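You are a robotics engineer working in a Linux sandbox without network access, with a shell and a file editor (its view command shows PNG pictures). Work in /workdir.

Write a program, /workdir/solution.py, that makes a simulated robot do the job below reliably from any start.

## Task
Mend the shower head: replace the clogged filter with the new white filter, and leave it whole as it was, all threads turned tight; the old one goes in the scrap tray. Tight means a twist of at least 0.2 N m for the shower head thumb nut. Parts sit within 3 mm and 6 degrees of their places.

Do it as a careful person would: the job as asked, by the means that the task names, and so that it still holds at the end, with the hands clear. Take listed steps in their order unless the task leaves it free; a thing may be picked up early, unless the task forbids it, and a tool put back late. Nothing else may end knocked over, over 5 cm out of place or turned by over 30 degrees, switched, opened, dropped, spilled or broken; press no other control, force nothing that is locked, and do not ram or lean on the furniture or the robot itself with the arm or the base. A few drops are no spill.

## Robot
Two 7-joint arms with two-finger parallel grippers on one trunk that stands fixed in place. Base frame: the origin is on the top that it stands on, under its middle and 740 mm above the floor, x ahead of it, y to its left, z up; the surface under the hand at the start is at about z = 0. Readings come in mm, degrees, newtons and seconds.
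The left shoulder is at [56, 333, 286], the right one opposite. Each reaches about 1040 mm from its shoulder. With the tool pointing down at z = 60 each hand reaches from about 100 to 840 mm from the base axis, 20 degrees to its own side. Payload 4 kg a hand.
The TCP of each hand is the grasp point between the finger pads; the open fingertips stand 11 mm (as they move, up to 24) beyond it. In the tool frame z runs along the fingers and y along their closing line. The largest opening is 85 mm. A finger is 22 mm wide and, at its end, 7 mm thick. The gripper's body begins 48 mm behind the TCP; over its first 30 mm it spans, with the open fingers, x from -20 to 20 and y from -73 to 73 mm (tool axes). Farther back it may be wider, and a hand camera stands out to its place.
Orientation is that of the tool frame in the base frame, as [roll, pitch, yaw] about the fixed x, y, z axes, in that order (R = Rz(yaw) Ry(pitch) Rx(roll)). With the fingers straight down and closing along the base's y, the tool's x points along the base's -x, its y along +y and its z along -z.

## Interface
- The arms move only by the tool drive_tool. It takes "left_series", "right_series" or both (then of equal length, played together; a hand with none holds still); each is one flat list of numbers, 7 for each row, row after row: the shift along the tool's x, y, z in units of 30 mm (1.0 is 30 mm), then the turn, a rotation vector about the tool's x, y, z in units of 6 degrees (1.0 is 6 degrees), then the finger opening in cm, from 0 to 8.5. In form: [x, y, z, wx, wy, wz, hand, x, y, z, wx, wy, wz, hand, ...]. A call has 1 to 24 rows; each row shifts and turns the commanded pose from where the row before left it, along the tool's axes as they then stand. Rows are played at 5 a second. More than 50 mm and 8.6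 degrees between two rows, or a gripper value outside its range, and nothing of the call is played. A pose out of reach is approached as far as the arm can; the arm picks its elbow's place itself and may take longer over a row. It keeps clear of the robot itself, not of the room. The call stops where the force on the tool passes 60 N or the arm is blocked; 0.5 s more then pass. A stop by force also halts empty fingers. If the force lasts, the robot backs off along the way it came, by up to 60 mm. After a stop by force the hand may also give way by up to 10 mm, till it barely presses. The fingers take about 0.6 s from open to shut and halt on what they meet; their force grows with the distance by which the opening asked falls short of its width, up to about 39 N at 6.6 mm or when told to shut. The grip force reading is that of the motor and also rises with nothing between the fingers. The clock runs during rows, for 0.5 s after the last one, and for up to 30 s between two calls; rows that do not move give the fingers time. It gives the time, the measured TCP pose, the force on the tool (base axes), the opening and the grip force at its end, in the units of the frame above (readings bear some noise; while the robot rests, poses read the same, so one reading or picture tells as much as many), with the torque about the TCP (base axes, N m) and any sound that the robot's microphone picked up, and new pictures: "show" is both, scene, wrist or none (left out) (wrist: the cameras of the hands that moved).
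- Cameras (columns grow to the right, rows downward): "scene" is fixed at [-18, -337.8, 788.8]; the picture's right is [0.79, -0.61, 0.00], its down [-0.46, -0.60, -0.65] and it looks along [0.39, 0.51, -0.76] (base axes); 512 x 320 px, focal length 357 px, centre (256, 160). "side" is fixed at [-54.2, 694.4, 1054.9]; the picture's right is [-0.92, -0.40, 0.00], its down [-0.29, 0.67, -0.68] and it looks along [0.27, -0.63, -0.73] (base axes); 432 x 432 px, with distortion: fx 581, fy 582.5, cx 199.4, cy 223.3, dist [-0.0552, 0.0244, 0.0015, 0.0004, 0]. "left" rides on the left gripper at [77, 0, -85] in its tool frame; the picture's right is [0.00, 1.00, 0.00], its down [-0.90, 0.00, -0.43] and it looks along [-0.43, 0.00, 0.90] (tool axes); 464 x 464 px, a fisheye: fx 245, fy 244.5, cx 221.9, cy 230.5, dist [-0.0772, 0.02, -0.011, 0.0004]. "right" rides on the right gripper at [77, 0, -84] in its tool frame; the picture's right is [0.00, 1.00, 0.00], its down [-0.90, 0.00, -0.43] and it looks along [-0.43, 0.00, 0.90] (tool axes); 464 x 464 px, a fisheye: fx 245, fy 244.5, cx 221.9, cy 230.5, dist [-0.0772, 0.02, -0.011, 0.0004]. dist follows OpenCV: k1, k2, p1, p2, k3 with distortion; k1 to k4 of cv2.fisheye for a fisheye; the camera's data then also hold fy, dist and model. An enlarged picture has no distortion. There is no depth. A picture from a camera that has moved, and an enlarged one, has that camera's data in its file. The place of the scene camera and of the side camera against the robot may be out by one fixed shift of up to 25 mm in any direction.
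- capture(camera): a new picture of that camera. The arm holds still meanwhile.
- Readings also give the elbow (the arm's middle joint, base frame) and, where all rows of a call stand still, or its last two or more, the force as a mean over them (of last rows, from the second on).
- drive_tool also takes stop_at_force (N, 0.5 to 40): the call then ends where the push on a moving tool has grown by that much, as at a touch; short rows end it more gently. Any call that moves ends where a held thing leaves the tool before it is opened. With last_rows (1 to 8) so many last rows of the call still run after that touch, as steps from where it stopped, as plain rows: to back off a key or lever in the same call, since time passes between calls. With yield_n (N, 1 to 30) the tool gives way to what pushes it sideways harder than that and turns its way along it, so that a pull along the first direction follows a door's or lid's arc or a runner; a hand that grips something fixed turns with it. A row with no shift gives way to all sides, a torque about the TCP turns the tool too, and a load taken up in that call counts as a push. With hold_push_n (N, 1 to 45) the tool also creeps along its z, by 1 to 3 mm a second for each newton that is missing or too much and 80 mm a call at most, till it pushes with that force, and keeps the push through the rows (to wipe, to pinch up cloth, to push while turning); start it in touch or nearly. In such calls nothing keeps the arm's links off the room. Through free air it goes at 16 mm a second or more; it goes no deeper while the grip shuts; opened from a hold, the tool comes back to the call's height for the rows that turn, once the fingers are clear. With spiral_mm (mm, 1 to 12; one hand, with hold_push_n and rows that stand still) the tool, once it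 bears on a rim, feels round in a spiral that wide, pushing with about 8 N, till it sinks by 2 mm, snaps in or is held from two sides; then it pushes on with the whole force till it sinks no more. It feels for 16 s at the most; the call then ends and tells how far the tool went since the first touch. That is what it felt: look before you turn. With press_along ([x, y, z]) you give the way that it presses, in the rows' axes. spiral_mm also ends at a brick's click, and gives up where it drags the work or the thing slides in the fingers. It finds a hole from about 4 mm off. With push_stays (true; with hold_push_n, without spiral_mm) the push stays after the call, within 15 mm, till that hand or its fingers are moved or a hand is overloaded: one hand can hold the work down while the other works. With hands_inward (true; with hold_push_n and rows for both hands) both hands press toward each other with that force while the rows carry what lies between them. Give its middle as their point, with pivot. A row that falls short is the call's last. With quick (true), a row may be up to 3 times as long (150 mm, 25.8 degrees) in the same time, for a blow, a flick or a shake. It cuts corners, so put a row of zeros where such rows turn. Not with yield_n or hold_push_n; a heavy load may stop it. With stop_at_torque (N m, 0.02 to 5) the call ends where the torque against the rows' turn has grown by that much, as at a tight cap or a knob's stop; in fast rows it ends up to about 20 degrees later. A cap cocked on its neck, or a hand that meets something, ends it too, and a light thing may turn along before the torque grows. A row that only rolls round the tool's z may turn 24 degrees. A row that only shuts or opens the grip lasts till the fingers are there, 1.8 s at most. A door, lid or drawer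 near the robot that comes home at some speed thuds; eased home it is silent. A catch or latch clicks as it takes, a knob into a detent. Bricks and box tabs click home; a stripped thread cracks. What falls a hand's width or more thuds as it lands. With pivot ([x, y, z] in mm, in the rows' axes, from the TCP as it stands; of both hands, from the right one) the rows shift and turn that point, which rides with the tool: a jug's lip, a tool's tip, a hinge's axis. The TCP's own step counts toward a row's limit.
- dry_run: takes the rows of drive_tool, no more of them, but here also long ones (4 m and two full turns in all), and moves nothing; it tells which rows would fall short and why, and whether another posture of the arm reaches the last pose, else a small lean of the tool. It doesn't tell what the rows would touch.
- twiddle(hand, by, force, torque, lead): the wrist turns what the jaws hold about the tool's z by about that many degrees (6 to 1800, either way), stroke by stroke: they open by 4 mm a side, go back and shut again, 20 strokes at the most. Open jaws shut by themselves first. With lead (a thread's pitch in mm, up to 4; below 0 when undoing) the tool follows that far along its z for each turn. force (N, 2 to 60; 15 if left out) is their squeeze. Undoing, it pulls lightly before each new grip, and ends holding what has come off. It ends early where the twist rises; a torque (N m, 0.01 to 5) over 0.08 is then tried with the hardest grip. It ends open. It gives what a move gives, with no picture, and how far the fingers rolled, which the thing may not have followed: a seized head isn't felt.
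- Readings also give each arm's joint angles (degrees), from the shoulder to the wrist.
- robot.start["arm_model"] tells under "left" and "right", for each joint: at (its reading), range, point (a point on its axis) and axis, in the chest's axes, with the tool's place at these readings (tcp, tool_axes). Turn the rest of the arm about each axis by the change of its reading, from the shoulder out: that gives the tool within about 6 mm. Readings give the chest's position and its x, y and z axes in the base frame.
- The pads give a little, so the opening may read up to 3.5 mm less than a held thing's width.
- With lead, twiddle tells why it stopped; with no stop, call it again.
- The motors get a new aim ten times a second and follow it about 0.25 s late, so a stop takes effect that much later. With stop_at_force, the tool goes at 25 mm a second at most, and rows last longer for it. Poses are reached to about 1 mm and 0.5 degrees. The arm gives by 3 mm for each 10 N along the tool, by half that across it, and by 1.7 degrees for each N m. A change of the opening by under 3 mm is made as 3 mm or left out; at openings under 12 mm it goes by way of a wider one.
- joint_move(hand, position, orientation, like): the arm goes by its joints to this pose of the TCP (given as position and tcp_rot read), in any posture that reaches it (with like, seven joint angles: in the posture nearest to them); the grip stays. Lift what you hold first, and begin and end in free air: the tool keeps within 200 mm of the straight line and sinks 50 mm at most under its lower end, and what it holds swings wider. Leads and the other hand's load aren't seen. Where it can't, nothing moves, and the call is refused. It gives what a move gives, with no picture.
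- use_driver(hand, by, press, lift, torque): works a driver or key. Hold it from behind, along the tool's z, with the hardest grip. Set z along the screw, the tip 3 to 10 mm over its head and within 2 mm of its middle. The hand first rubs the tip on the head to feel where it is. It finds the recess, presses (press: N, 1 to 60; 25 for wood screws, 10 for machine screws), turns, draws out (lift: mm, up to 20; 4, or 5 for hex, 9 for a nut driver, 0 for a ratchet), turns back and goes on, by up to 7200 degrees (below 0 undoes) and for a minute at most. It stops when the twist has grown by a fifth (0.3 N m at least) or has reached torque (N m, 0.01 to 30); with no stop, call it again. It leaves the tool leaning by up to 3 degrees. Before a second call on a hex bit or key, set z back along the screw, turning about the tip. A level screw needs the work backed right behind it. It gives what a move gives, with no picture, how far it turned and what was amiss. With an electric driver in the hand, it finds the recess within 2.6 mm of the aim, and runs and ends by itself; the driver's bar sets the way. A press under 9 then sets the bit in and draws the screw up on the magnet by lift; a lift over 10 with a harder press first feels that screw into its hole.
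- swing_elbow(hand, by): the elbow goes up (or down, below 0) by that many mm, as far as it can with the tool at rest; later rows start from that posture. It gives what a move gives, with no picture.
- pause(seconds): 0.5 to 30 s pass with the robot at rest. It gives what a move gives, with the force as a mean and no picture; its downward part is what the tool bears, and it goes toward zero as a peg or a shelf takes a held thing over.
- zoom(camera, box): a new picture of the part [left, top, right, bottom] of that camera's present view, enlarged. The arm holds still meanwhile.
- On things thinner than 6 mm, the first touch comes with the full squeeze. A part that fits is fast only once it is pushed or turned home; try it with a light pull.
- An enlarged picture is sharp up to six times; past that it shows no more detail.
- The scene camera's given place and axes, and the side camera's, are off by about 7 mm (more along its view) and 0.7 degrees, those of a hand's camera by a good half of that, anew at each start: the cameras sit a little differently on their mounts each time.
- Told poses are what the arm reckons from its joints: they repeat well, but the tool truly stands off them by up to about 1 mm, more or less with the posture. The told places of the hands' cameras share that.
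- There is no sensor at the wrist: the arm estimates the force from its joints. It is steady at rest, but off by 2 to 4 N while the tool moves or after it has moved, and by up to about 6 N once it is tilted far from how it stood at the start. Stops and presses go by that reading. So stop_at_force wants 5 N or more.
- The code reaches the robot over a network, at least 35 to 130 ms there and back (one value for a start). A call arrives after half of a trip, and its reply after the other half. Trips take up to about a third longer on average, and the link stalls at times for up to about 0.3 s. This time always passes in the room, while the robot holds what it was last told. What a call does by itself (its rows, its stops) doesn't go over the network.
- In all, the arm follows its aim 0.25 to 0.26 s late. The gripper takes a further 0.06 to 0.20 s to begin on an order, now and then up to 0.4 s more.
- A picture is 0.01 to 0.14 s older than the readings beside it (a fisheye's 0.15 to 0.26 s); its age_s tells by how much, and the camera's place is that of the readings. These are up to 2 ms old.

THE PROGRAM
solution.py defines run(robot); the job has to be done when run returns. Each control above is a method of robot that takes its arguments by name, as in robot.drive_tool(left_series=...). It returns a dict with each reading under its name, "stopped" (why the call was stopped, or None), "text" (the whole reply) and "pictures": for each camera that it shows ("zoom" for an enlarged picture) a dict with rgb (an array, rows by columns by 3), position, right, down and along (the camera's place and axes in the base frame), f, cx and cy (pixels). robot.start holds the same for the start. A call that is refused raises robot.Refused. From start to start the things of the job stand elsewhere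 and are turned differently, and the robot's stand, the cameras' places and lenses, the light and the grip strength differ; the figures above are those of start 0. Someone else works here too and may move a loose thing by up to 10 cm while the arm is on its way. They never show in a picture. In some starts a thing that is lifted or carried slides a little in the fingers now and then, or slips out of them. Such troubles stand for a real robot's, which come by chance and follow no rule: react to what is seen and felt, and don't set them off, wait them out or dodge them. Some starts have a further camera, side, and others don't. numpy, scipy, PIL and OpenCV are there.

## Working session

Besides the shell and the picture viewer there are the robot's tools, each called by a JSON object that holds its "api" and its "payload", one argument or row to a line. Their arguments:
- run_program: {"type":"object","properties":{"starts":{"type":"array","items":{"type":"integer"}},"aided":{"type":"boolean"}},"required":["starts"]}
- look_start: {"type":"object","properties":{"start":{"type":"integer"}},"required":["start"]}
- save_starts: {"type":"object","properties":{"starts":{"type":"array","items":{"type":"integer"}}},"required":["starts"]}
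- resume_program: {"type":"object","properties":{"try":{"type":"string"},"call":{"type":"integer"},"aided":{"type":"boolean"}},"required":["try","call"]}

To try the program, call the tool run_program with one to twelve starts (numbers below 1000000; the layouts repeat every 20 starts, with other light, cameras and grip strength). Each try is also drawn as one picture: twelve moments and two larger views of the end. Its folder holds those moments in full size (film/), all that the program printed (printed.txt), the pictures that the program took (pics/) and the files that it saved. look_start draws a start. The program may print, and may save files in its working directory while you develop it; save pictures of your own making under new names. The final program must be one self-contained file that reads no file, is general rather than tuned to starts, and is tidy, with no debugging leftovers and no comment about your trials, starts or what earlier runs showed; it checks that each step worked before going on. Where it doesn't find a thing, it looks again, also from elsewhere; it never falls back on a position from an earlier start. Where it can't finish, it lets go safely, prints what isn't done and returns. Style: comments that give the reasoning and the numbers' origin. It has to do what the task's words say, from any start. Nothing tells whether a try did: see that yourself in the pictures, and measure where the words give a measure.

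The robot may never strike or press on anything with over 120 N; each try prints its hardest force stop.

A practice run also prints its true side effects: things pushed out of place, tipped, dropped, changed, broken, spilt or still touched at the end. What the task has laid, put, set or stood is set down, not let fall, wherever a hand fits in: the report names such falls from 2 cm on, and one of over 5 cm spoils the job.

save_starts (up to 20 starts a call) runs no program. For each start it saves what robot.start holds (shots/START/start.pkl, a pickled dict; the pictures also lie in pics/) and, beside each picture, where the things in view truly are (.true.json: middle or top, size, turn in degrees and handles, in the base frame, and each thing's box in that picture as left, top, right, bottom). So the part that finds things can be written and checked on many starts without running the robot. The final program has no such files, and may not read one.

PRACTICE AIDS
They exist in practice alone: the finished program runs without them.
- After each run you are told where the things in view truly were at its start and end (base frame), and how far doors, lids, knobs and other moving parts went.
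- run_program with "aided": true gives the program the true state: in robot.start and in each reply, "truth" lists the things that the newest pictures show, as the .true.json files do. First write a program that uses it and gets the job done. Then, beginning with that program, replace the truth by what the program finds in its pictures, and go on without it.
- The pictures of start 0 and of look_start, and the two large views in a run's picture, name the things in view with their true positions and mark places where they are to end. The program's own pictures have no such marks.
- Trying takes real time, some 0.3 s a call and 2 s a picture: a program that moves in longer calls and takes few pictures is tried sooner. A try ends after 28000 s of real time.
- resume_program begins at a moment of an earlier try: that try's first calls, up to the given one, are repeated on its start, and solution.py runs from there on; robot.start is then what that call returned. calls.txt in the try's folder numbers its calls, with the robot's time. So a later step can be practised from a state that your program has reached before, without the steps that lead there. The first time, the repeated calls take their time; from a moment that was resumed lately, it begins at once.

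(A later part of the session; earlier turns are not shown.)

{"api": "run_program", "payload": {
  "starts": [32,33,34,35,36,37,38,39,40,41,42,43],
  "aided": true
}}

```text
start 32: the program ran to its end; ended at 728 s after 467 calls; force stops 0; side effects: none; picture: runs/019_start32/film.png
truly, at the start (base frame, mm): white filter middle [401.0, -64.0, 15.0], turned -36.0 degrees; spray face middle [330.0, 160.0, 81.0], turned -90.0 degrees; shower head thumb nut middle [330.0, 160.0, 108.0], turned -90.0 degrees; scrap tray top [310.0, -120.0, 13.0], turned -90.0 degrees; scrap tray middle [310.0, -120.0, 20.0], turned -90.0 degrees; shower head leaflet middle [646.0, 135.0, 133.0], turned -89.0 degrees; shower head body middle [330.0, 160.0, 61.0], turned -90.0 degrees; shower head parts board middle [360.0, 160.0, 13.0], turned -90.0 degrees
truly, at the end (base frame, mm): white filter middle [330.0, 159.0, 67.0], turned -46.0 degrees; spray face middle [329.0, 160.0, 81.0], turned -87.0 degrees; shower head thumb nut middle [330.0, 160.0, 108.0], turned -110.0 degrees; clogged filter middle [311.0, -119.0, 19.0], turned -89.0 degrees; scrap tray top [310.0, -120.0, 13.0], turned -90.0 degrees; shower head body middle [330.0, 160.0, 61.0], turned -93.0 degrees; shower head parts board middle [360.0, 160.0, 13.0], turned -90.0 degrees; scrap tray middle [310.0, -120.0, 20.0], turned -90.0 degrees; shower head leaflet middle [646.0, 135.0, 133.0], turned -89.0 degrees
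#208 Trouble with the white filter: it has been moved
#467 Done: the white filter is in, the nut is tight and the clogged filter is in the tray.

start 33: the program ran to its end; ended at 666 s after 441 calls; force stops 0; side effects: none; picture: runs/019_start33/film.png
truly, at the start (base frame, mm): white filter middle [338.0, -10.0, 15.0], turned 123.0 degrees; spray face middle [330.0, 160.0, 81.0], turned -90.0 degrees; shower head thumb nut middle [330.0, 160.0, 108.0], turned -90.0 degrees; scrap tray top [310.0, -120.0, 13.0], turned -90.0 degrees; scrap tray middle [310.0, -120.0, 20.0], turned -90.0 degrees; shower head body middle [330.0, 160.0, 61.0], turned -90.0 degrees; shower head parts board middle [360.0, 160.0, 13.0], turned -90.0 degrees; shower head leaflet middle [642.0, 122.0, 133.0], turned -89.0 degrees
truly, at the end (base frame, mm): white filter middle [330.0, 161.0, 67.0], turned 63.0 degrees; spray face middle [329.0, 160.0, 81.0], turned -88.0 degrees; shower head thumb nut middle [330.0, 161.0, 108.0], turned -34.0 degrees; clogged filter middle [310.0, -120.0, 19.0], turned -88.0 degrees; scrap tray top [310.0, -120.0, 13.0], turned -90.0 degrees; shower head body middle [330.0, 161.0, 61.0], turned -93.0 degrees; shower head parts board middle [360.0, 160.0, 13.0], turned -90.0 degrees; scrap tray middle [310.0, -120.0, 20.0], turned -90.0 degrees; shower head leaflet middle [642.0, 122.0, 133.0], turned -89.0 degrees
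#441 Done: the white filter is in, the nut is tight and the clogged filter is in the tray.

start 34: the program ran to its end; ended at 687 s after 446 calls; force stops 0; side effects: none; picture: runs/019_start34/film.png
truly, at the start (base frame, mm): white filter middle [307.0, -82.0, 15.0], turned -26.0 degrees; spray face middle [280.0, 110.0, 81.0], turned -90.0 degrees; shower head thumb nut middle [280.0, 110.0, 108.0], turned -90.0 degrees; scrap tray top [260.0, -170.0, 13.0], turned -90.0 degrees; shower head leaflet middle [594.0, 145.0, 133.0], turned -91.0 degrees; shower head body middle [280.0, 110.0, 61.0], turned -90.0 degrees; shower head parts board middle [310.0, 110.0, 13.0], turned -90.0 degrees; scrap tray middle [260.0, -170.0, 20.0], turned -90.0 degrees
truly, at the end (base frame, mm): white filter middle [281.0, 110.0, 67.0], turned -87.0 degrees; spray face middle [281.0, 109.0, 81.0], turned -91.0 degrees; shower head thumb nut middle [280.0, 110.0, 108.0], turned -110.0 degrees; clogged filter middle [261.0, -170.0, 19.0], turned -89.0 degrees; scrap tray top [260.0, -170.0, 13.0], turned -90.0 degrees; shower head body middle [280.0, 110.0, 61.0], turned -94.0 degrees; shower head parts board middle [310.0, 110.0, 13.0], turned -90.0 degrees; scrap tray middle [260.0, -170.0, 20.0], turned -90.0 degrees; shower head leaflet middle [594.0, 145.0, 133.0], turned -91.0 degrees
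#446 Done: the white filter is in, the nut is tight and the clogged filter is in the tray.

start 35: the program ran to its end; ended at 662 s after 431 calls; force stops 0; side effects: none; picture: runs/019_start35/film.png
truly, at the start (base frame, mm): white filter middle [403.0, -73.0, 15.0], turned -73.0 degrees; spray face middle [330.0, 110.0, 81.0], turned -90.0 degrees; shower head thumb nut middle [330.0, 110.0, 108.0], turned -90.0 degrees; scrap tray top [310.0, -170.0, 13.0], turned -90.0 degrees; shower head body middle [330.0, 110.0, 61.0], turned -90.0 degrees; shower head parts board middle [360.0, 110.0, 13.0], turned -90.0 degrees; shower head leaflet middle [637.0, 110.0, 133.0], turned -90.0 degrees; scrap tray middle [310.0, -170.0, 20.0], turned -90.0 degrees
truly, at the end (base frame, mm): white filter middle [330.0, 110.0, 67.0], turned -73.0 degrees; spray face middle [330.0, 110.0, 81.0], turned -90.0 degrees; shower head thumb nut middle [330.0, 110.0, 108.0], turned -128.0 degrees; clogged filter middle [311.0, -170.0, 19.0], turned -76.0 degrees; scrap tray top [310.0, -170.0, 13.0], turned -90.0 degrees; shower head body middle [330.0, 110.0, 61.0], turned -93.0 degrees; shower head parts board middle [360.0, 110.0, 13.0], turned -90.0 degrees; scrap tray middle [310.0, -170.0, 20.0], turned -90.0 degrees; shower head leaflet middle [637.0, 110.0, 133.0], turned -90.0 degrees
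#431 Done: the white filter is in, the nut is tight and the clogged filter is in the tray.

start 36: the program ran to its end; ended at 1116 s after 662 calls; force stops 0; side effects: none; picture: runs/019_start36/film.png
truly, at the start (base frame, mm): white filter middle [465.0, 0.0, 15.0], turned 61.0 degrees; spray face middle [330.0, 160.0, 81.0], turned -90.0 degrees; shower head thumb nut middle [330.0, 160.0, 108.0], turned -90.0 degrees; scrap tray top [310.0, -120.0, 13.0], turned -90.0 degrees; shower head body middle [330.0, 160.0, 61.0], turned -90.0 degrees; scrap tray middle [310.0, -120.0, 20.0], turned -90.0 degrees; shower head parts board middle [360.0, 160.0, 13.0], turned -90.0 degrees; shower head leaflet middle [637.0, 160.0, 133.0], turned -90.0 degrees
truly, at the end (base frame, mm): white filter middle [329.0, 160.0, 67.0], turned 67.0 degrees; spray face middle [329.0, 160.0, 81.0], turned -55.0 degrees; shower head thumb nut middle [329.0, 160.0, 108.0], turned -61.0 degrees; clogged filter middle [311.0, -120.0, 19.0], turned -77.0 degrees; scrap tray top [308.0, -120.0, 13.0], turned -90.0 degrees; shower head body middle [329.0, 160.0, 61.0], turned -93.0 degrees; shower head parts board middle [359.0, 160.0, 13.0], turned -90.0 degrees; scrap tray middle [308.0, -120.0, 20.0], turned -90.0 degrees; shower head leaflet middle [637.0, 160.0, 133.0], turned -90.0 degrees
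#92 Trouble with the thumb nut: stopped in row 5 (left hand): the held thing left the tool; the commanded pose is now the measured one
#234 Trouble with the white filter: it has been moved
#479 Trouble with the thumb nut: the hand did not get there
#662 Done: the white filter is in, the nut is tight and the clogged filter is in the tray.

start 37: the program ran to its end; ended at 724 s after 471 calls; force stops 0; side effects: none; picture: runs/019_start37/film.png
truly, at the start (base frame, mm): white filter middle [428.0, -5.0, 15.0], turned 177.0 degrees; spray face middle [330.0, 160.0, 81.0], turned -90.0 degrees; shower head thumb nut middle [330.0, 160.0, 108.0], turned -90.0 degrees; scrap tray top [310.0, -120.0, 13.0], turned -90.0 degrees; scrap tray middle [310.0, -120.0, 20.0], turned -90.0 degrees; shower head body middle [330.0, 160.0, 61.0], turned -90.0 degrees; shower head parts board middle [360.0, 160.0, 13.0], turned -90.0 degrees; shower head leaflet middle [645.0, 141.0, 133.0], turned -90.0 degrees
truly, at the end (base frame, mm): white filter middle [330.0, 161.0, 67.0], turned 148.0 degrees; spray face middle [329.0, 161.0, 81.0], turned -89.0 degrees; shower head thumb nut middle [329.0, 161.0, 108.0], turned -113.0 degrees; clogged filter middle [312.0, -119.0, 19.0], turned -88.0 degrees; scrap tray top [309.0, -119.0, 13.0], turned -90.0 degrees; shower head body middle [329.0, 161.0, 61.0], turned -94.0 degrees; shower head parts board middle [359.0, 161.0, 13.0], turned -90.0 degrees; scrap tray middle [309.0, -119.0, 20.0], turned -90.0 degrees; shower head leaflet middle [645.0, 141.0, 133.0], turned -90.0 degrees
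#203 Trouble with the white filter: it has been moved
#471 Done: the white filter is in, the nut is tight and the clogged filter is in the tray.

start 38: the program ran to its end; ended at 1046 s after 573 calls; force stops 0; side effects: none; picture: runs/019_start38/film.png
truly, at the start (base frame, mm): white filter middle [270.0, -72.0, 15.0], turned -13.0 degrees; spray face middle [280.0, 110.0, 81.0], turned -90.0 degrees; shower head thumb nut middle [280.0, 110.0, 108.0], turned -90.0 degrees; scrap tray top [260.0, -170.0, 13.0], turned -90.0 degrees; shower head leaflet middle [587.0, 110.0, 133.0], turned -90.0 degrees; shower head body middle [280.0, 110.0, 61.0], turned -90.0 degrees; scrap tray middle [260.0, -170.0, 20.0], turned -90.0 degrees; shower head parts board middle [310.0, 110.0, 13.0], turned -90.0 degrees
truly, at the end (base frame, mm): white filter middle [280.0, 110.0, 68.0], turned 69.0 degrees; spray face middle [280.0, 110.0, 81.0], turned 9.0 degrees; shower head thumb nut middle [280.0, 110.0, 108.0], turned -4.0 degrees; clogged filter middle [262.0, -170.0, 19.0], turned -89.0 degrees; scrap tray top [260.0, -170.0, 13.0], turned -90.0 degrees; shower head body middle [280.0, 110.0, 61.0], turned -94.0 degrees; shower head parts board middle [310.0, 110.0, 13.0], turned -90.0 degrees; scrap tray middle [260.0, -170.0, 20.0], turned -90.0 degrees; shower head leaflet middle [587.0, 110.0, 133.0], turned -90.0 degrees
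#139 Trouble with the swirl wheel: stopped in row 4 (left hand): the held thing left the tool; the commanded pose is now the measured one
#370 Trouble with the spray face: stopped in row 9 (left hand): the held thing left the tool; the commanded pose is now the measured one
#573 Done: the white filter is in, the nut is tight and the clogged filter is in the tray.

start 39: the program ran to its end; ended at 867 s after 530 calls; force stops 0; side effects: none; picture: runs/019_start39/film.png
truly, at the start (base frame, mm): white filter middle [320.0, 68.0, 15.0], turned 65.0 degrees; spray face middle [330.0, 260.0, 81.0], turned -90.0 degrees; shower head thumb nut middle [330.0, 260.0, 108.0], turned -90.0 degrees; scrap tray top [310.0, -20.0, 13.0], turned -90.0 degrees; scrap tray middle [310.0, -20.0, 20.0], turned -90.0 degrees; shower head body middle [330.0, 260.0, 61.0], turned -90.0 degrees; shower head parts board middle [360.0, 260.0, 13.0], turned -90.0 degrees; shower head leaflet middle [637.0, 260.0, 133.0], turned -90.0 degrees
truly, at the end (base frame, mm): white filter middle [331.0, 260.0, 67.0], turned 149.0 degrees; spray face middle [330.0, 260.0, 81.0], turned -92.0 degrees; shower head thumb nut middle [330.0, 260.0, 108.0], turned 44.0 degrees; clogged filter middle [312.0, -21.0, 19.0], turned -89.0 degrees; scrap tray top [310.0, -20.0, 13.0], turned -90.0 degrees; shower head body middle [330.0, 260.0, 61.0], turned -93.0 degrees; shower head parts board middle [360.0, 260.0, 13.0], turned -90.0 degrees; scrap tray middle [310.0, -20.0, 20.0], turned -90.0 degrees; shower head leaflet middle [637.0, 260.0, 133.0], turned -90.0 degrees
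#346 Trouble with the spray face: stopped in row 5 (left hand): the held thing left the tool; the commanded pose is now the measured one
#530 Done: the white filter is in, the nut is tight and the clogged filter is in the tray.

start 40: the program ran to its end; ended at 638 s after 424 calls; force stops 0; side effects: none; picture: runs/019_start40/film.png
truly, at the start (base frame, mm): white filter middle [459.0, -40.0, 15.0], turned -8.0 degrees; spray face middle [330.0, 110.0, 81.0], turned -90.0 degrees; shower head thumb nut middle [330.0, 110.0, 108.0], turned -90.0 degrees; scrap tray top [310.0, -170.0, 13.0], turned -90.0 degrees; shower head body middle [330.0, 110.0, 61.0], turned -90.0 degrees; scrap tray middle [310.0, -170.0, 20.0], turned -90.0 degrees; shower head leaflet middle [637.0, 110.0, 133.0], turned -90.0 degrees; shower head parts board middle [360.0, 110.0, 13.0], turned -90.0 degrees
truly, at the end (base frame, mm): white filter middle [330.0, 110.0, 67.0], turned -8.0 degrees; spray face middle [330.0, 110.0, 81.0], turned -77.0 degrees; shower head thumb nut middle [330.0, 110.0, 108.0], turned -1.0 degrees; clogged filter middle [312.0, -170.0, 19.0], turned -88.0 degrees; scrap tray top [310.0, -170.0, 13.0], turned -90.0 degrees; shower head body middle [330.0, 110.0, 61.0], turned -93.0 degrees; shower head parts board middle [360.0, 110.0, 13.0], turned -90.0 degrees; scrap tray middle [310.0, -170.0, 20.0], turned -90.0 degrees; shower head leaflet middle [637.0, 110.0, 133.0], turned -90.0 degrees
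#424 Done: the white filter is in, the nut is tight and the clogged filter is in the tray.

start 41: the program ran to its end; ended at 700 s after 443 calls; force stops 0; side effects: none; picture: runs/019_start41/film.png
truly, at the start (base frame, mm): white filter middle [433.0, -13.0, 15.0], turned 17.0 degrees; spray face middle [330.0, 210.0, 81.0], turned -90.0 degrees; shower head thumb nut middle [330.0, 210.0, 108.0], turned -90.0 degrees; scrap tray top [310.0, -70.0, 13.0], turned -90.0 degrees; shower head body middle [330.0, 210.0, 61.0], turned -90.0 degrees; scrap tray middle [310.0, -70.0, 20.0], turned -90.0 degrees; shower head parts board middle [360.0, 210.0, 13.0], turned -90.0 degrees; shower head leaflet middle [645.0, 253.0, 133.0], turned -89.0 degrees
truly, at the end (base frame, mm): white filter middle [331.0, 210.0, 67.0], turned 16.0 degrees; spray face middle [330.0, 211.0, 81.0], turned -82.0 degrees; shower head thumb nut middle [330.0, 210.0, 108.0], turned -2.0 degrees; clogged filter middle [312.0, -70.0, 19.0], turned -90.0 degrees; scrap tray top [310.0, -70.0, 13.0], turned -90.0 degrees; shower head body middle [330.0, 210.0, 61.0], turned -93.0 degrees; shower head parts board middle [360.0, 210.0, 13.0], turned -90.0 degrees; scrap tray middle [310.0, -70.0, 20.0], turned -90.0 degrees; shower head leaflet middle [645.0, 253.0, 133.0], turned -89.0 degrees
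#443 Done: the white filter is in, the nut is tight and the clogged filter is in the tray.

start 42: the program ran to its end; ended at 1074 s after 633 calls; force stops 0; side effects: none; picture: runs/019_start42/film.png
truly, at the start (base frame, mm): white filter middle [400.0, -111.0, 15.0], turned -39.0 degrees; spray face middle [330.0, 110.0, 81.0], turned -90.0 degrees; shower head thumb nut middle [330.0, 110.0, 108.0], turned -90.0 degrees; scrap tray top [310.0, -170.0, 13.0], turned -90.0 degrees; shower head body middle [330.0, 110.0, 61.0], turned -90.0 degrees; shower head parts board middle [360.0, 110.0, 13.0], turned -90.0 degrees; scrap tray middle [310.0, -170.0, 20.0], turned -90.0 degrees; shower head leaflet middle [639.0, 123.0, 133.0], turned -91.0 degrees
truly, at the end (base frame, mm): white filter middle [330.0, 110.0, 67.0], turned -38.0 degrees; spray face middle [330.0, 109.0, 81.0], turned -108.0 degrees; shower head thumb nut middle [330.0, 110.0, 108.0], turned 66.0 degrees; clogged filter middle [312.0, -170.0, 19.0], turned -89.0 degrees; scrap tray top [310.0, -170.0, 13.0], turned -90.0 degrees; shower head body middle [330.0, 110.0, 61.0], turned -93.0 degrees; shower head parts board middle [360.0, 110.0, 13.0], turned -90.0 degrees; scrap tray middle [310.0, -170.0, 20.0], turned -90.0 degrees; shower head leaflet middle [639.0, 123.0, 133.0], turned -91.0 degrees
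#100 Trouble with the thumb nut: stopped in row 1 (left hand): the held thing left the tool; the commanded pose is now the measured one
#150 Trouble with the spray face: it has shifted in the fingers
#409 Trouble with the spray face: stopped in row 7 (left hand): the held thing left the tool; the commanded pose is now the measured one
#633 Done: the white filter is in, the nut is tight and the clogged filter is in the tray.

start 43: the program ran to its end; ended at 468 s after 308 calls; force stops 0; side effects: none; picture: runs/019_start43/film.png
truly, at the start (base frame, mm): white filter middle [347.0, -28.0, 15.0], turned 96.0 degrees; spray face middle [330.0, 160.0, 81.0], turned -90.0 degrees; shower head thumb nut middle [330.0, 160.0, 108.0], turned -90.0 degrees; scrap tray top [310.0, -120.0, 13.0], turned -90.0 degrees; scrap tray middle [310.0, -120.0, 20.0], turned -90.0 degrees; shower head body middle [330.0, 160.0, 61.0], turned -90.0 degrees; shower head parts board middle [360.0, 160.0, 13.0], turned -90.0 degrees; shower head leaflet middle [637.0, 160.0, 133.0], turned -90.0 degrees
truly, at the end (base frame, mm): white filter middle [347.0, -28.0, 15.0], turned 96.0 degrees; flow limiter middle [272.0, 267.0, 15.0], turned -14.0 degrees; swirl wheel middle [446.0, 186.0, 15.0], turned -88.0 degrees; spray face middle [447.0, 315.0, 29.0], turned -88.0 degrees; shower head thumb nut middle [395.0, 255.0, 16.0], turned -92.0 degrees; clogged filter middle [330.0, 160.0, 67.0], turned -89.0 degrees; scrap tray top [310.0, -120.0, 13.0], turned -90.0 degrees; shower head body middle [330.0, 160.0, 61.0], turned -89.0 degrees; shower head parts board middle [360.0, 160.0, 13.0], turned -90.0 degrees; shower head leaflet middle [637.0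, 160.0, 133.0], turned -90.0 degrees; scrap tray middle [310.0, -120.0, 20.0], turned -90.0 degrees
#149 Trouble with the flow limiter: stopped in row 7 (left hand): the held thing left the tool; the commanded pose is now the measured one
#170 Trouble with the flow limiter: it has been moved
#204 Trouble with the flow limiter: the flow limiter is not to be seen
#238 Trouble with the flow limiter: the flow limiter is not to be seen
#272 Trouble with the flow limiter: the flow limiter is not to be seen
#306 Trouble with the flow limiter: the flow limiter is not to be seen
#306 Stopped: 6 attempts at the flow limiter have failed
#308 Not done: take off the flow limiter; lay the clogged filter in the scrap tray; put on the white filter; put on the flow limiter; put on the swirl wheel; put on the spray face; screw the thumb nut tight; check the head and the tray
```

```bash
cd /workdir && cat lg.py; python3 lg.py 019_start43 135 215 | cut -c1-330
```

```text
import sys,re,os
d=f'runs/{sys.argv[1]}';f=d+'/log.txt' if os.path.exists(d+'/log.txt') else d+'/printed.txt'
lines=open(f).read().split('\n');a,b=(int(sys.argv[2]),int(sys.argv[3])) if len(sys.argv)>3 else (0,10**9)
pat=sys.argv[4] if len(sys.argv)>4 else (sys.argv[2] if len(sys.argv)==3 else '')
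n=0;prev={}
for l in lines:
    m=re.match(r'\s*#(\d+)',l)
    if m:n=int(m[1])
    l=re.sub(r'\["left joints allow[^"]*"(, )?','[',l).replace('[]','')
    if 'truth:' in l:
        items={re.sub(r' \[.*','',x.strip()):x.strip() for x in l.split('truth:')[1].split('|')}
        ch=[v for k,v in items.items() if prev.get(k)!=v];prev.update(items)
        if not ch: continue
        l='      T: '+' | '.join(ch).replace('.0','')
    if a<=n<=b and re.search(pat,l): print(re.sub(' +',' ',l)[:230])
 #135 t219 locate>travel at [444.7, 184.9, 170.1] aim [444.5 184.8 170. ] yaw 0 w 51.5 g 0 F [-0.9, -0.2, -1.8] Mz 0.07 q [ 44 25 32 106 -16 54 -4]
 T: swirl wheel [446, 186] z[9, 20] tilt0
 fit[34] swirl wheel [445.39 184.92 20.5 0.08 0.18] sup 0.90 lead 92
===== take off the flow limiter call 136
 #137 t221 locate>travel at [329.3, 159.6, 169.4] aim [329.2 159.4 170. ] yaw -0 w 51.5 g 0 F [-0.4, -0.4, -2.1] Mz 0.02 q [ 60 14 33 122 -10 47 -20]
 fit[35] flow limiter [329.54 159.99 84.11 -0.06 -0.17] sup 0.75 lead 58
 #139 t222 bring>fetch at [329.1, 159.5, 169.4] aim [329.25 159.5 169.7 ] yaw 0 w 47.6 g 0 F [-0.2, -0.3, -2.0] Mz 0.03 
 #140 t225 bring>fetch at [329.3, 160.3, 128.5] aim [329.5 160. 128.7] yaw 0 w 47.6 g 0 F [0.2, -0.4, -0.3] Mz -0.05 
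 fit[36] flow limiter [329.23 159.88 84.3 -0.03 -0.28] sup 0.93 lead 98
 #142 t227 bring>fetch at [329.7, 159.7, 98.5] aim [329.2 159.9 98.7] yaw 0 w 47.6 g 0 F [-0.6, 0.2, -0.9] Mz 0.14 
 #143 t228 fetch>settle at [329.8, 159.6, 98.7] aim [329. 160. 98.8] yaw 0 w 47.6 g 0 F [-0.4, 0.4, -0.8] Mz 0.12 
 #144 t229 fetch>settle at [328.5, 160.2, 98.6] aim [328.8 160.1 98.8] yaw 0 w 47.6 g 0 F [0.0, 0.5, -1.6] Mz 0.09 
 #145 t230 fetch>settle at [329.4, 159.8, 98.7] aim [329.4 159.8 98.8] yaw 0 w 47.6 g 0 F [1.0, 0.4, -0.8] Mz 0.09 
 #146 t231 fetch>shut_on at [329.3, 159.8, 98.8] aim [329.4 159.8 98.75] yaw 0 w 30.0 g 41 F [-0.3, -0.4, -0.5] Mz 0.04 
 #147 t233 fetch>draw_off at [328.6, 159.9, 146.6] aim [329.4 159.8 145.8] yaw -0 w 30.0 g 41 F [-0.4, 0.3, -1.3] Mz -0.20 
 T: flow limiter [330, 160] z[121, 132] tilt0
 fit[37] flow limiter [328.44 159.78 131.77 0.04 -0.18] sup 0.89 lead 90
 #149 t235 set_down>travel at [367.0, 302.9, 170.1] aim [395.3 405.1 170. ] yaw 0 w 16.8 g 0 F [-0.7, -1.1, -1.1] Mz 0.05 STOP stopped in row 7 (left hand): the held thing left the tool; the commanded pose is now the measured one 
Trouble with the flow limiter: stopped in row 7 (left hand): the held thing left the tool; the commanded pose is now the measured one
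 #150 t236 let_go>release at [367.1, 302.4, 169.9] aim [367. 302.9 170.1] yaw 0 w 41.7 g 0 F [0.0, -1.9, -1.3] Mz 0.03 
 #151 t237 let_go>release at [367.2, 302.4, 169.9] aim [367. 302.9 170.1] yaw 0 w 41.7 g 0 F [-0.1, -2.0, -1.4] Mz 0.02 
 #152 t239 bring>take_posture at [366.9, 303.0, 329.9] aim [367.1 302.6 330. ] yaw 0 w 41.7 g 0 F [-0.8, -1.3, -2.3] Mz -0.18 q [ 43 -1 37 103 1 78 -6]
 #153 t243 bring>take_posture at [334.5, 94.9, 329.8] aim [367.1 302.6 330. ] yaw 0 w 41.7 g 0 F [0.4, -0.6, -1.9] Mz 0.01 q [ 28 8 -15 94 2 78 -43]
 #154 t245 locate_fallen>travel at [329.3, 158.8, 170.0] aim [329.2 159.4 170. ] yaw -0 w 41.7 g 0 F [-1.9, -0.5, -1.9] Mz -0.06 q [ 22 13 -12 121 4 46 -36]
 fit[38] flow limiter [331.15 159.58 82.52 -0.2 -1.35] sup 0.65 lead 34
 colour fails flow limiter
 #156 t247 surveys>take_posture at [328.9, 159.5, 330.2] aim [329.2 159.1 330. ] yaw 0 w 41.7 g 0 F [-0.9, -0.9, -3.2] Mz 0.05 q [ 20 2 -12 101 0 77 -32]
 #157 t248 surveys>take_posture at [335.0, 94.6, 330.3] aim [329.2 159.1 330. ] yaw 0 w 41.7 g 0 F [-1.1, -1.2, -0.8] Mz -0.03 q [ 26 8 -16 94 2 78 -43]
 #158 t249 surveys>travel at [335.2, 95.3, 329.6] aim [335. 95. 330.] yaw 0 w 41.7 g 0 F [-0.7, -1.4, -1.2] Mz -0.02 q [ 26 8 -16 94 2 78 -43]
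 T: flow limiter [357, 264] z[9, 20] tilt0
 #160 t252 examine>travel at [356.8, 265.2, 169.9] aim [356.8 264.7 170. ] yaw 15 w 41.7 g 0 F [-0.4, -1.0, -2.3] Mz 0.09 q [ 15 11 4 124 -1 46 -26]
 #163 t256 examine>travel at [356.6, 265.0, 170.0] aim [356.8 264.7 170. ] yaw 105 w 41.7 g 0 F [-1.2, 0.3, -1.9] Mz 0.05 q [ 68 20 71 125 -24 51 -87]
 REST[43] flow limiter [356.55 264.24 14.79] up [0. 0. 1.] sup 0.98
 #166 t261 locate>travel at [357.8, 264.1, 170.4] aim [356.5 264.2 170. ] yaw 0 w 41.7 g 0 F [0.3, -0.5, -2.5] Mz -0.11 q [ 3 11 -11 123 4 46 -17]
 fit[44] flow limiter [357.11 263.68 20.02 0.01 0.18] sup 0.99 lead 112
 #168 t262 bring>fetch at [357.7, 264.1, 170.3] aim [357.15 264.15 170.2 ] yaw 0 w 47.6 g 0 F [0.1, -0.6, -2.3] Mz -0.11 
 #169 t267 bring>fetch at [356.5, 263.7, 64.3] aim [357.1 263.7 64.7] yaw 0 w 47.6 g 0 F [0.1, -0.8, -1.7] Mz 0.14 
 T: flow limiter [272, 267] z[9, 20] tilt0
 fit[45] flow limiter [361.99 259.73 20.43 -0.54 0.66] sup 0.04 lead -104
 colour fails flow limiter
Trouble with the flow limiter: it has been moved
 #171 t268 let_go>release at [356.7, 263.6, 64.5] aim [356.8 263.7 64.5] yaw 0 w 47.6 g 0 F [0.0, -0.9, -1.9] Mz 0.15 
 #172 t270 let_go>release at [356.4, 263.7, 170.2] aim [356.8 263.7 170. ] yaw -0 w 47.6 g 0 F [-2.0, -1.4, -1.4] Mz -0.07 
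 #173 t272 bring>take_posture at [356.0, 264.0, 330.0] aim [356.6 263.7 330. ] yaw -0 w 47.6 g 0 F [0.2, 0.5, -2.5] Mz -0.05 q [ 2 0 -10 103 0 78 -12]
 #174 t275 bring>take_posture at [335.1, 94.1, 329.9] aim [356.6 263.7 330. ] yaw -0 w 47.6 g 0 F [-1.0, 0.1, -0.1] Mz -0.11 q [ 25 8 -17 94 2 78 -43]
 #175 t277 examine>travel at [355.9, 265.3, 169.4] aim [357.1 263.7 170. ] yaw 15 w 47.6 g 0 F [-0.9, 0.5, -1.9] Mz 0.17 q [ 15 11 4 124 -1 46 -26]
 #178 t281 examine>travel at [357.1, 264.5, 170.8] aim [357.1 263.7 170. ] yaw 105 w 47.6 g 0 F [-0.4, -0.4, -2.1] Mz -0.07 q [ 68 20 71 125 -24 51 -87]
 REST[49] flow limiter [382.66 252.02 17.1 ] up [ 0.85 -0.53 0.03] sup 0.15
 colour fails flow limiter
 colour fails flow limiter
 #181 t285 surveys>take_posture at [357.4, 264.3, 330.3] aim [357.1 264.1 330. ] yaw 105 w 47.6 g 0 F [-0.6, 0.4, -2.2] Mz -0.16 q [ 93 -8 73 104 8 78 -127]
 #182 t290 surveys>take_posture at [335.1, 94.6, 329.8] aim [357.1 264.1 330. ] yaw 0 w 47.6 g 0 F [0.4, 0.7, -1.1] Mz 0.09 q [ 28 8 -14 94 2 78 -43]
 #183 t291 surveys>travel at [334.9, 95.7, 329.8] aim [335. 95. 330.] yaw -0 w 47.6 g 0 F [0.2, 0.3, -1.4] Mz 0.02 q [ 28 8 -14 94 2 78 -42]
 #185 t294 locate_fallen>travel at [328.6, 159.5, 170.0] aim [329.2 159.4 170. ] yaw -0 w 47.6 g 0 F [-0.4, -0.6, -2.0] Mz 0.05 q [ 23 13 -11 121 3 46 -36]
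 fit[51] flow limiter [329.46 159.4 84.3 0.42 -1.79] sup 0.66 lead 36
 colour fails flow limiter
 #187 t296 surveys>take_posture at [329.2, 159.9, 330.3] aim [328.9 159.4 330. ] yaw 0 w 47.6 g 0 F [-0.2, 1.4, -3.6] Mz -0.14 q [ 21 2 -11 100 0 78 -33]
 #188 t297 surveys>take_posture at [334.7, 94.7, 330.3] aim [328.9 159.4 330. ] yaw 0 w 47.6 g 0 F [-0.6, -0.5, -1.2] Mz -0.03 q [ 28 8 -15 94 2 79 -43]
 #189 t299 surveys>travel at [334.2, -104.5, 329.2] aim [ 335. -105. 330.] yaw -0 w 47.6 g 0 F [-0.9, -0.2, -1.7] Mz 0.01 q [ 48 30 -18 64 9 88 -64]
 #191 t302 locate_fallen>travel at [330.0, 159.0, 169.8] aim [329.2 159.4 170. ] yaw -0 w 47.6 g 0 F [-0.3, -1.1, -1.4] Mz 0.13 q [ 21 13 -13 121 4 46 -36]
 fit[53] flow limiter [329.5 159.91 83.74 -0.79 -1.88] sup 0.61 lead 26
 colour fails flow limiter
 #193 t305 surveys>take_posture at [329.6, 159.4, 330.0] aim [329.6 159.2 330. ] yaw 0 w 47.6 g 0 F [-0.8, 0.0, -2.0] Mz -0.09 q [ 19 2 -13 100 0 78 -33]
 #194 t306 surveys>take_posture at [334.6, 94.8, 329.6] aim [329.6 159.2 330. ] yaw 0 w 47.6 g 0 F [-0.7, -0.1, -2.0] Mz -0.15 q [ 26 8 -17 94 3 78 -43]
 #195 t308 surveys>travel at [335.6, 315.5, 330.5] aim [335. 315. 330.] yaw 0 w 47.6 g 0 F [-1.0, -0.7, -1.2] Mz -0.06 q [ 4 -4 2 106 0 78 -3]
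 #197 t311 locate_fallen>travel at [328.6, 158.6, 169.4] aim [329.2 159.4 170. ] yaw -0 w 47.6 g 0 F [0.5, 0.1, -1.0] Mz -0.02 q [ 22 13 -12 121 4 47 -36]
 fit[55] flow limiter [332.08 159.36 88.1 -2.2 3.17] sup 0.63 lead 29
 colour fails flow limiter
 #199 t313 surveys>take_posture at [328.5, 159.7, 330.8] aim [328.9 159. 330. ] yaw -0 w 47.6 g 0 F [-0.2, 1.1, -1.0] Mz 0.16 q [ 20 2 -12 100 0 78 -32]
 #200 t314 surveys>take_posture at [334.7, 94.7, 330.1] aim [328.9 159. 330. ] yaw -0 w 47.6 g 0 F [-0.4, -0.5, -0.1] Mz 0.00 q [ 26 8 -16 94 2 79 -43]
 #201 t316 surveys>travel at [434.7, 156.1, 330.0] aim [435. 155. 330.] yaw 0 w 47.6 g 0 F [0.3, -1.1, -0.3] Mz -0.07 q [ 17 15 -11 86 3 80 -28]
 #203 t318 locate_fallen>travel at [329.6, 158.5, 169.6] aim [329.2 159.4 170. ] yaw 0 w 47.6 g 0 F [-1.7, 0.0, 0.1] Mz 0.03 q [ 22 13 -13 121 4 46 -37]
 fit[57] flow limiter [331.28 158.97 86.92 0.89 -0.21] sup 0.61 lead 26
 colour fails flow limiter
Trouble with the flow limiter: the flow limiter is not to be seen
 #205 t320 let_go>release at [329.9, 158.5, 169.9] aim [329.4 158.95 169.8 ] yaw 0 w 47.6 g 0 F [-1.7, 0.0, 0.0] Mz 0.03 
 #206 t320 let_go>release at [329.9, 158.5, 169.9] aim [329.4 159. 170. ] yaw 0 w 47.6 g 0 F [-1.8, -0.1, -0.1] Mz 0.03 
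 #207 t322 bring>take_posture at [329.6, 160.0, 330.3] aim [329.6 158.8 330. ] yaw 0 w 47.6 g 0 F [-0.6, -0.7, -0.3] Mz -0.18 q [ 19 2 -13 100 0 78 -33]
 #208 t324 bring>take_posture at [334.7, 94.5, 329.5] aim [329.6 158.8 330. ] yaw 0 w 47.6 g 0 F [-0.8, -0.5, -3.0] Mz 0.02 q [ 26 8 -17 94 2 78 -43]
 #209 t326 examine>travel at [358.0, 264.3, 170.3] aim [357.1 263.7 170. ] yaw 15 w 47.6 g 0 F [0.0, -0.2, -0.7] Mz -0.05 q [ 15 11 4 124 -1 46 -26]
 #212 t330 examine>travel at [357.9, 263.1, 170.4] aim [357.1 263.7 170. ] yaw 105 w 47.6 g 0 F [-1.8, 0.4, -1.1] Mz 0.07 q [ 68 20 71 125 -25 51 -87]
 REST[61] flow limiter [382.99 261.82 81.66] up [ 0.85 0.52 -0.11] sup 0.15
 colour fails flow limiter
 colour fails flow limiter
 #215 t334 surveys>take_posture at [357.6, 263.6, 330.2] aim [357.5 263.4 330. ] yaw 105 w 47.6 g 0 F [-0.9, 0.2, -1.5] Mz 0.01 q [ 94 -8 74 104 8 78 -127]
```

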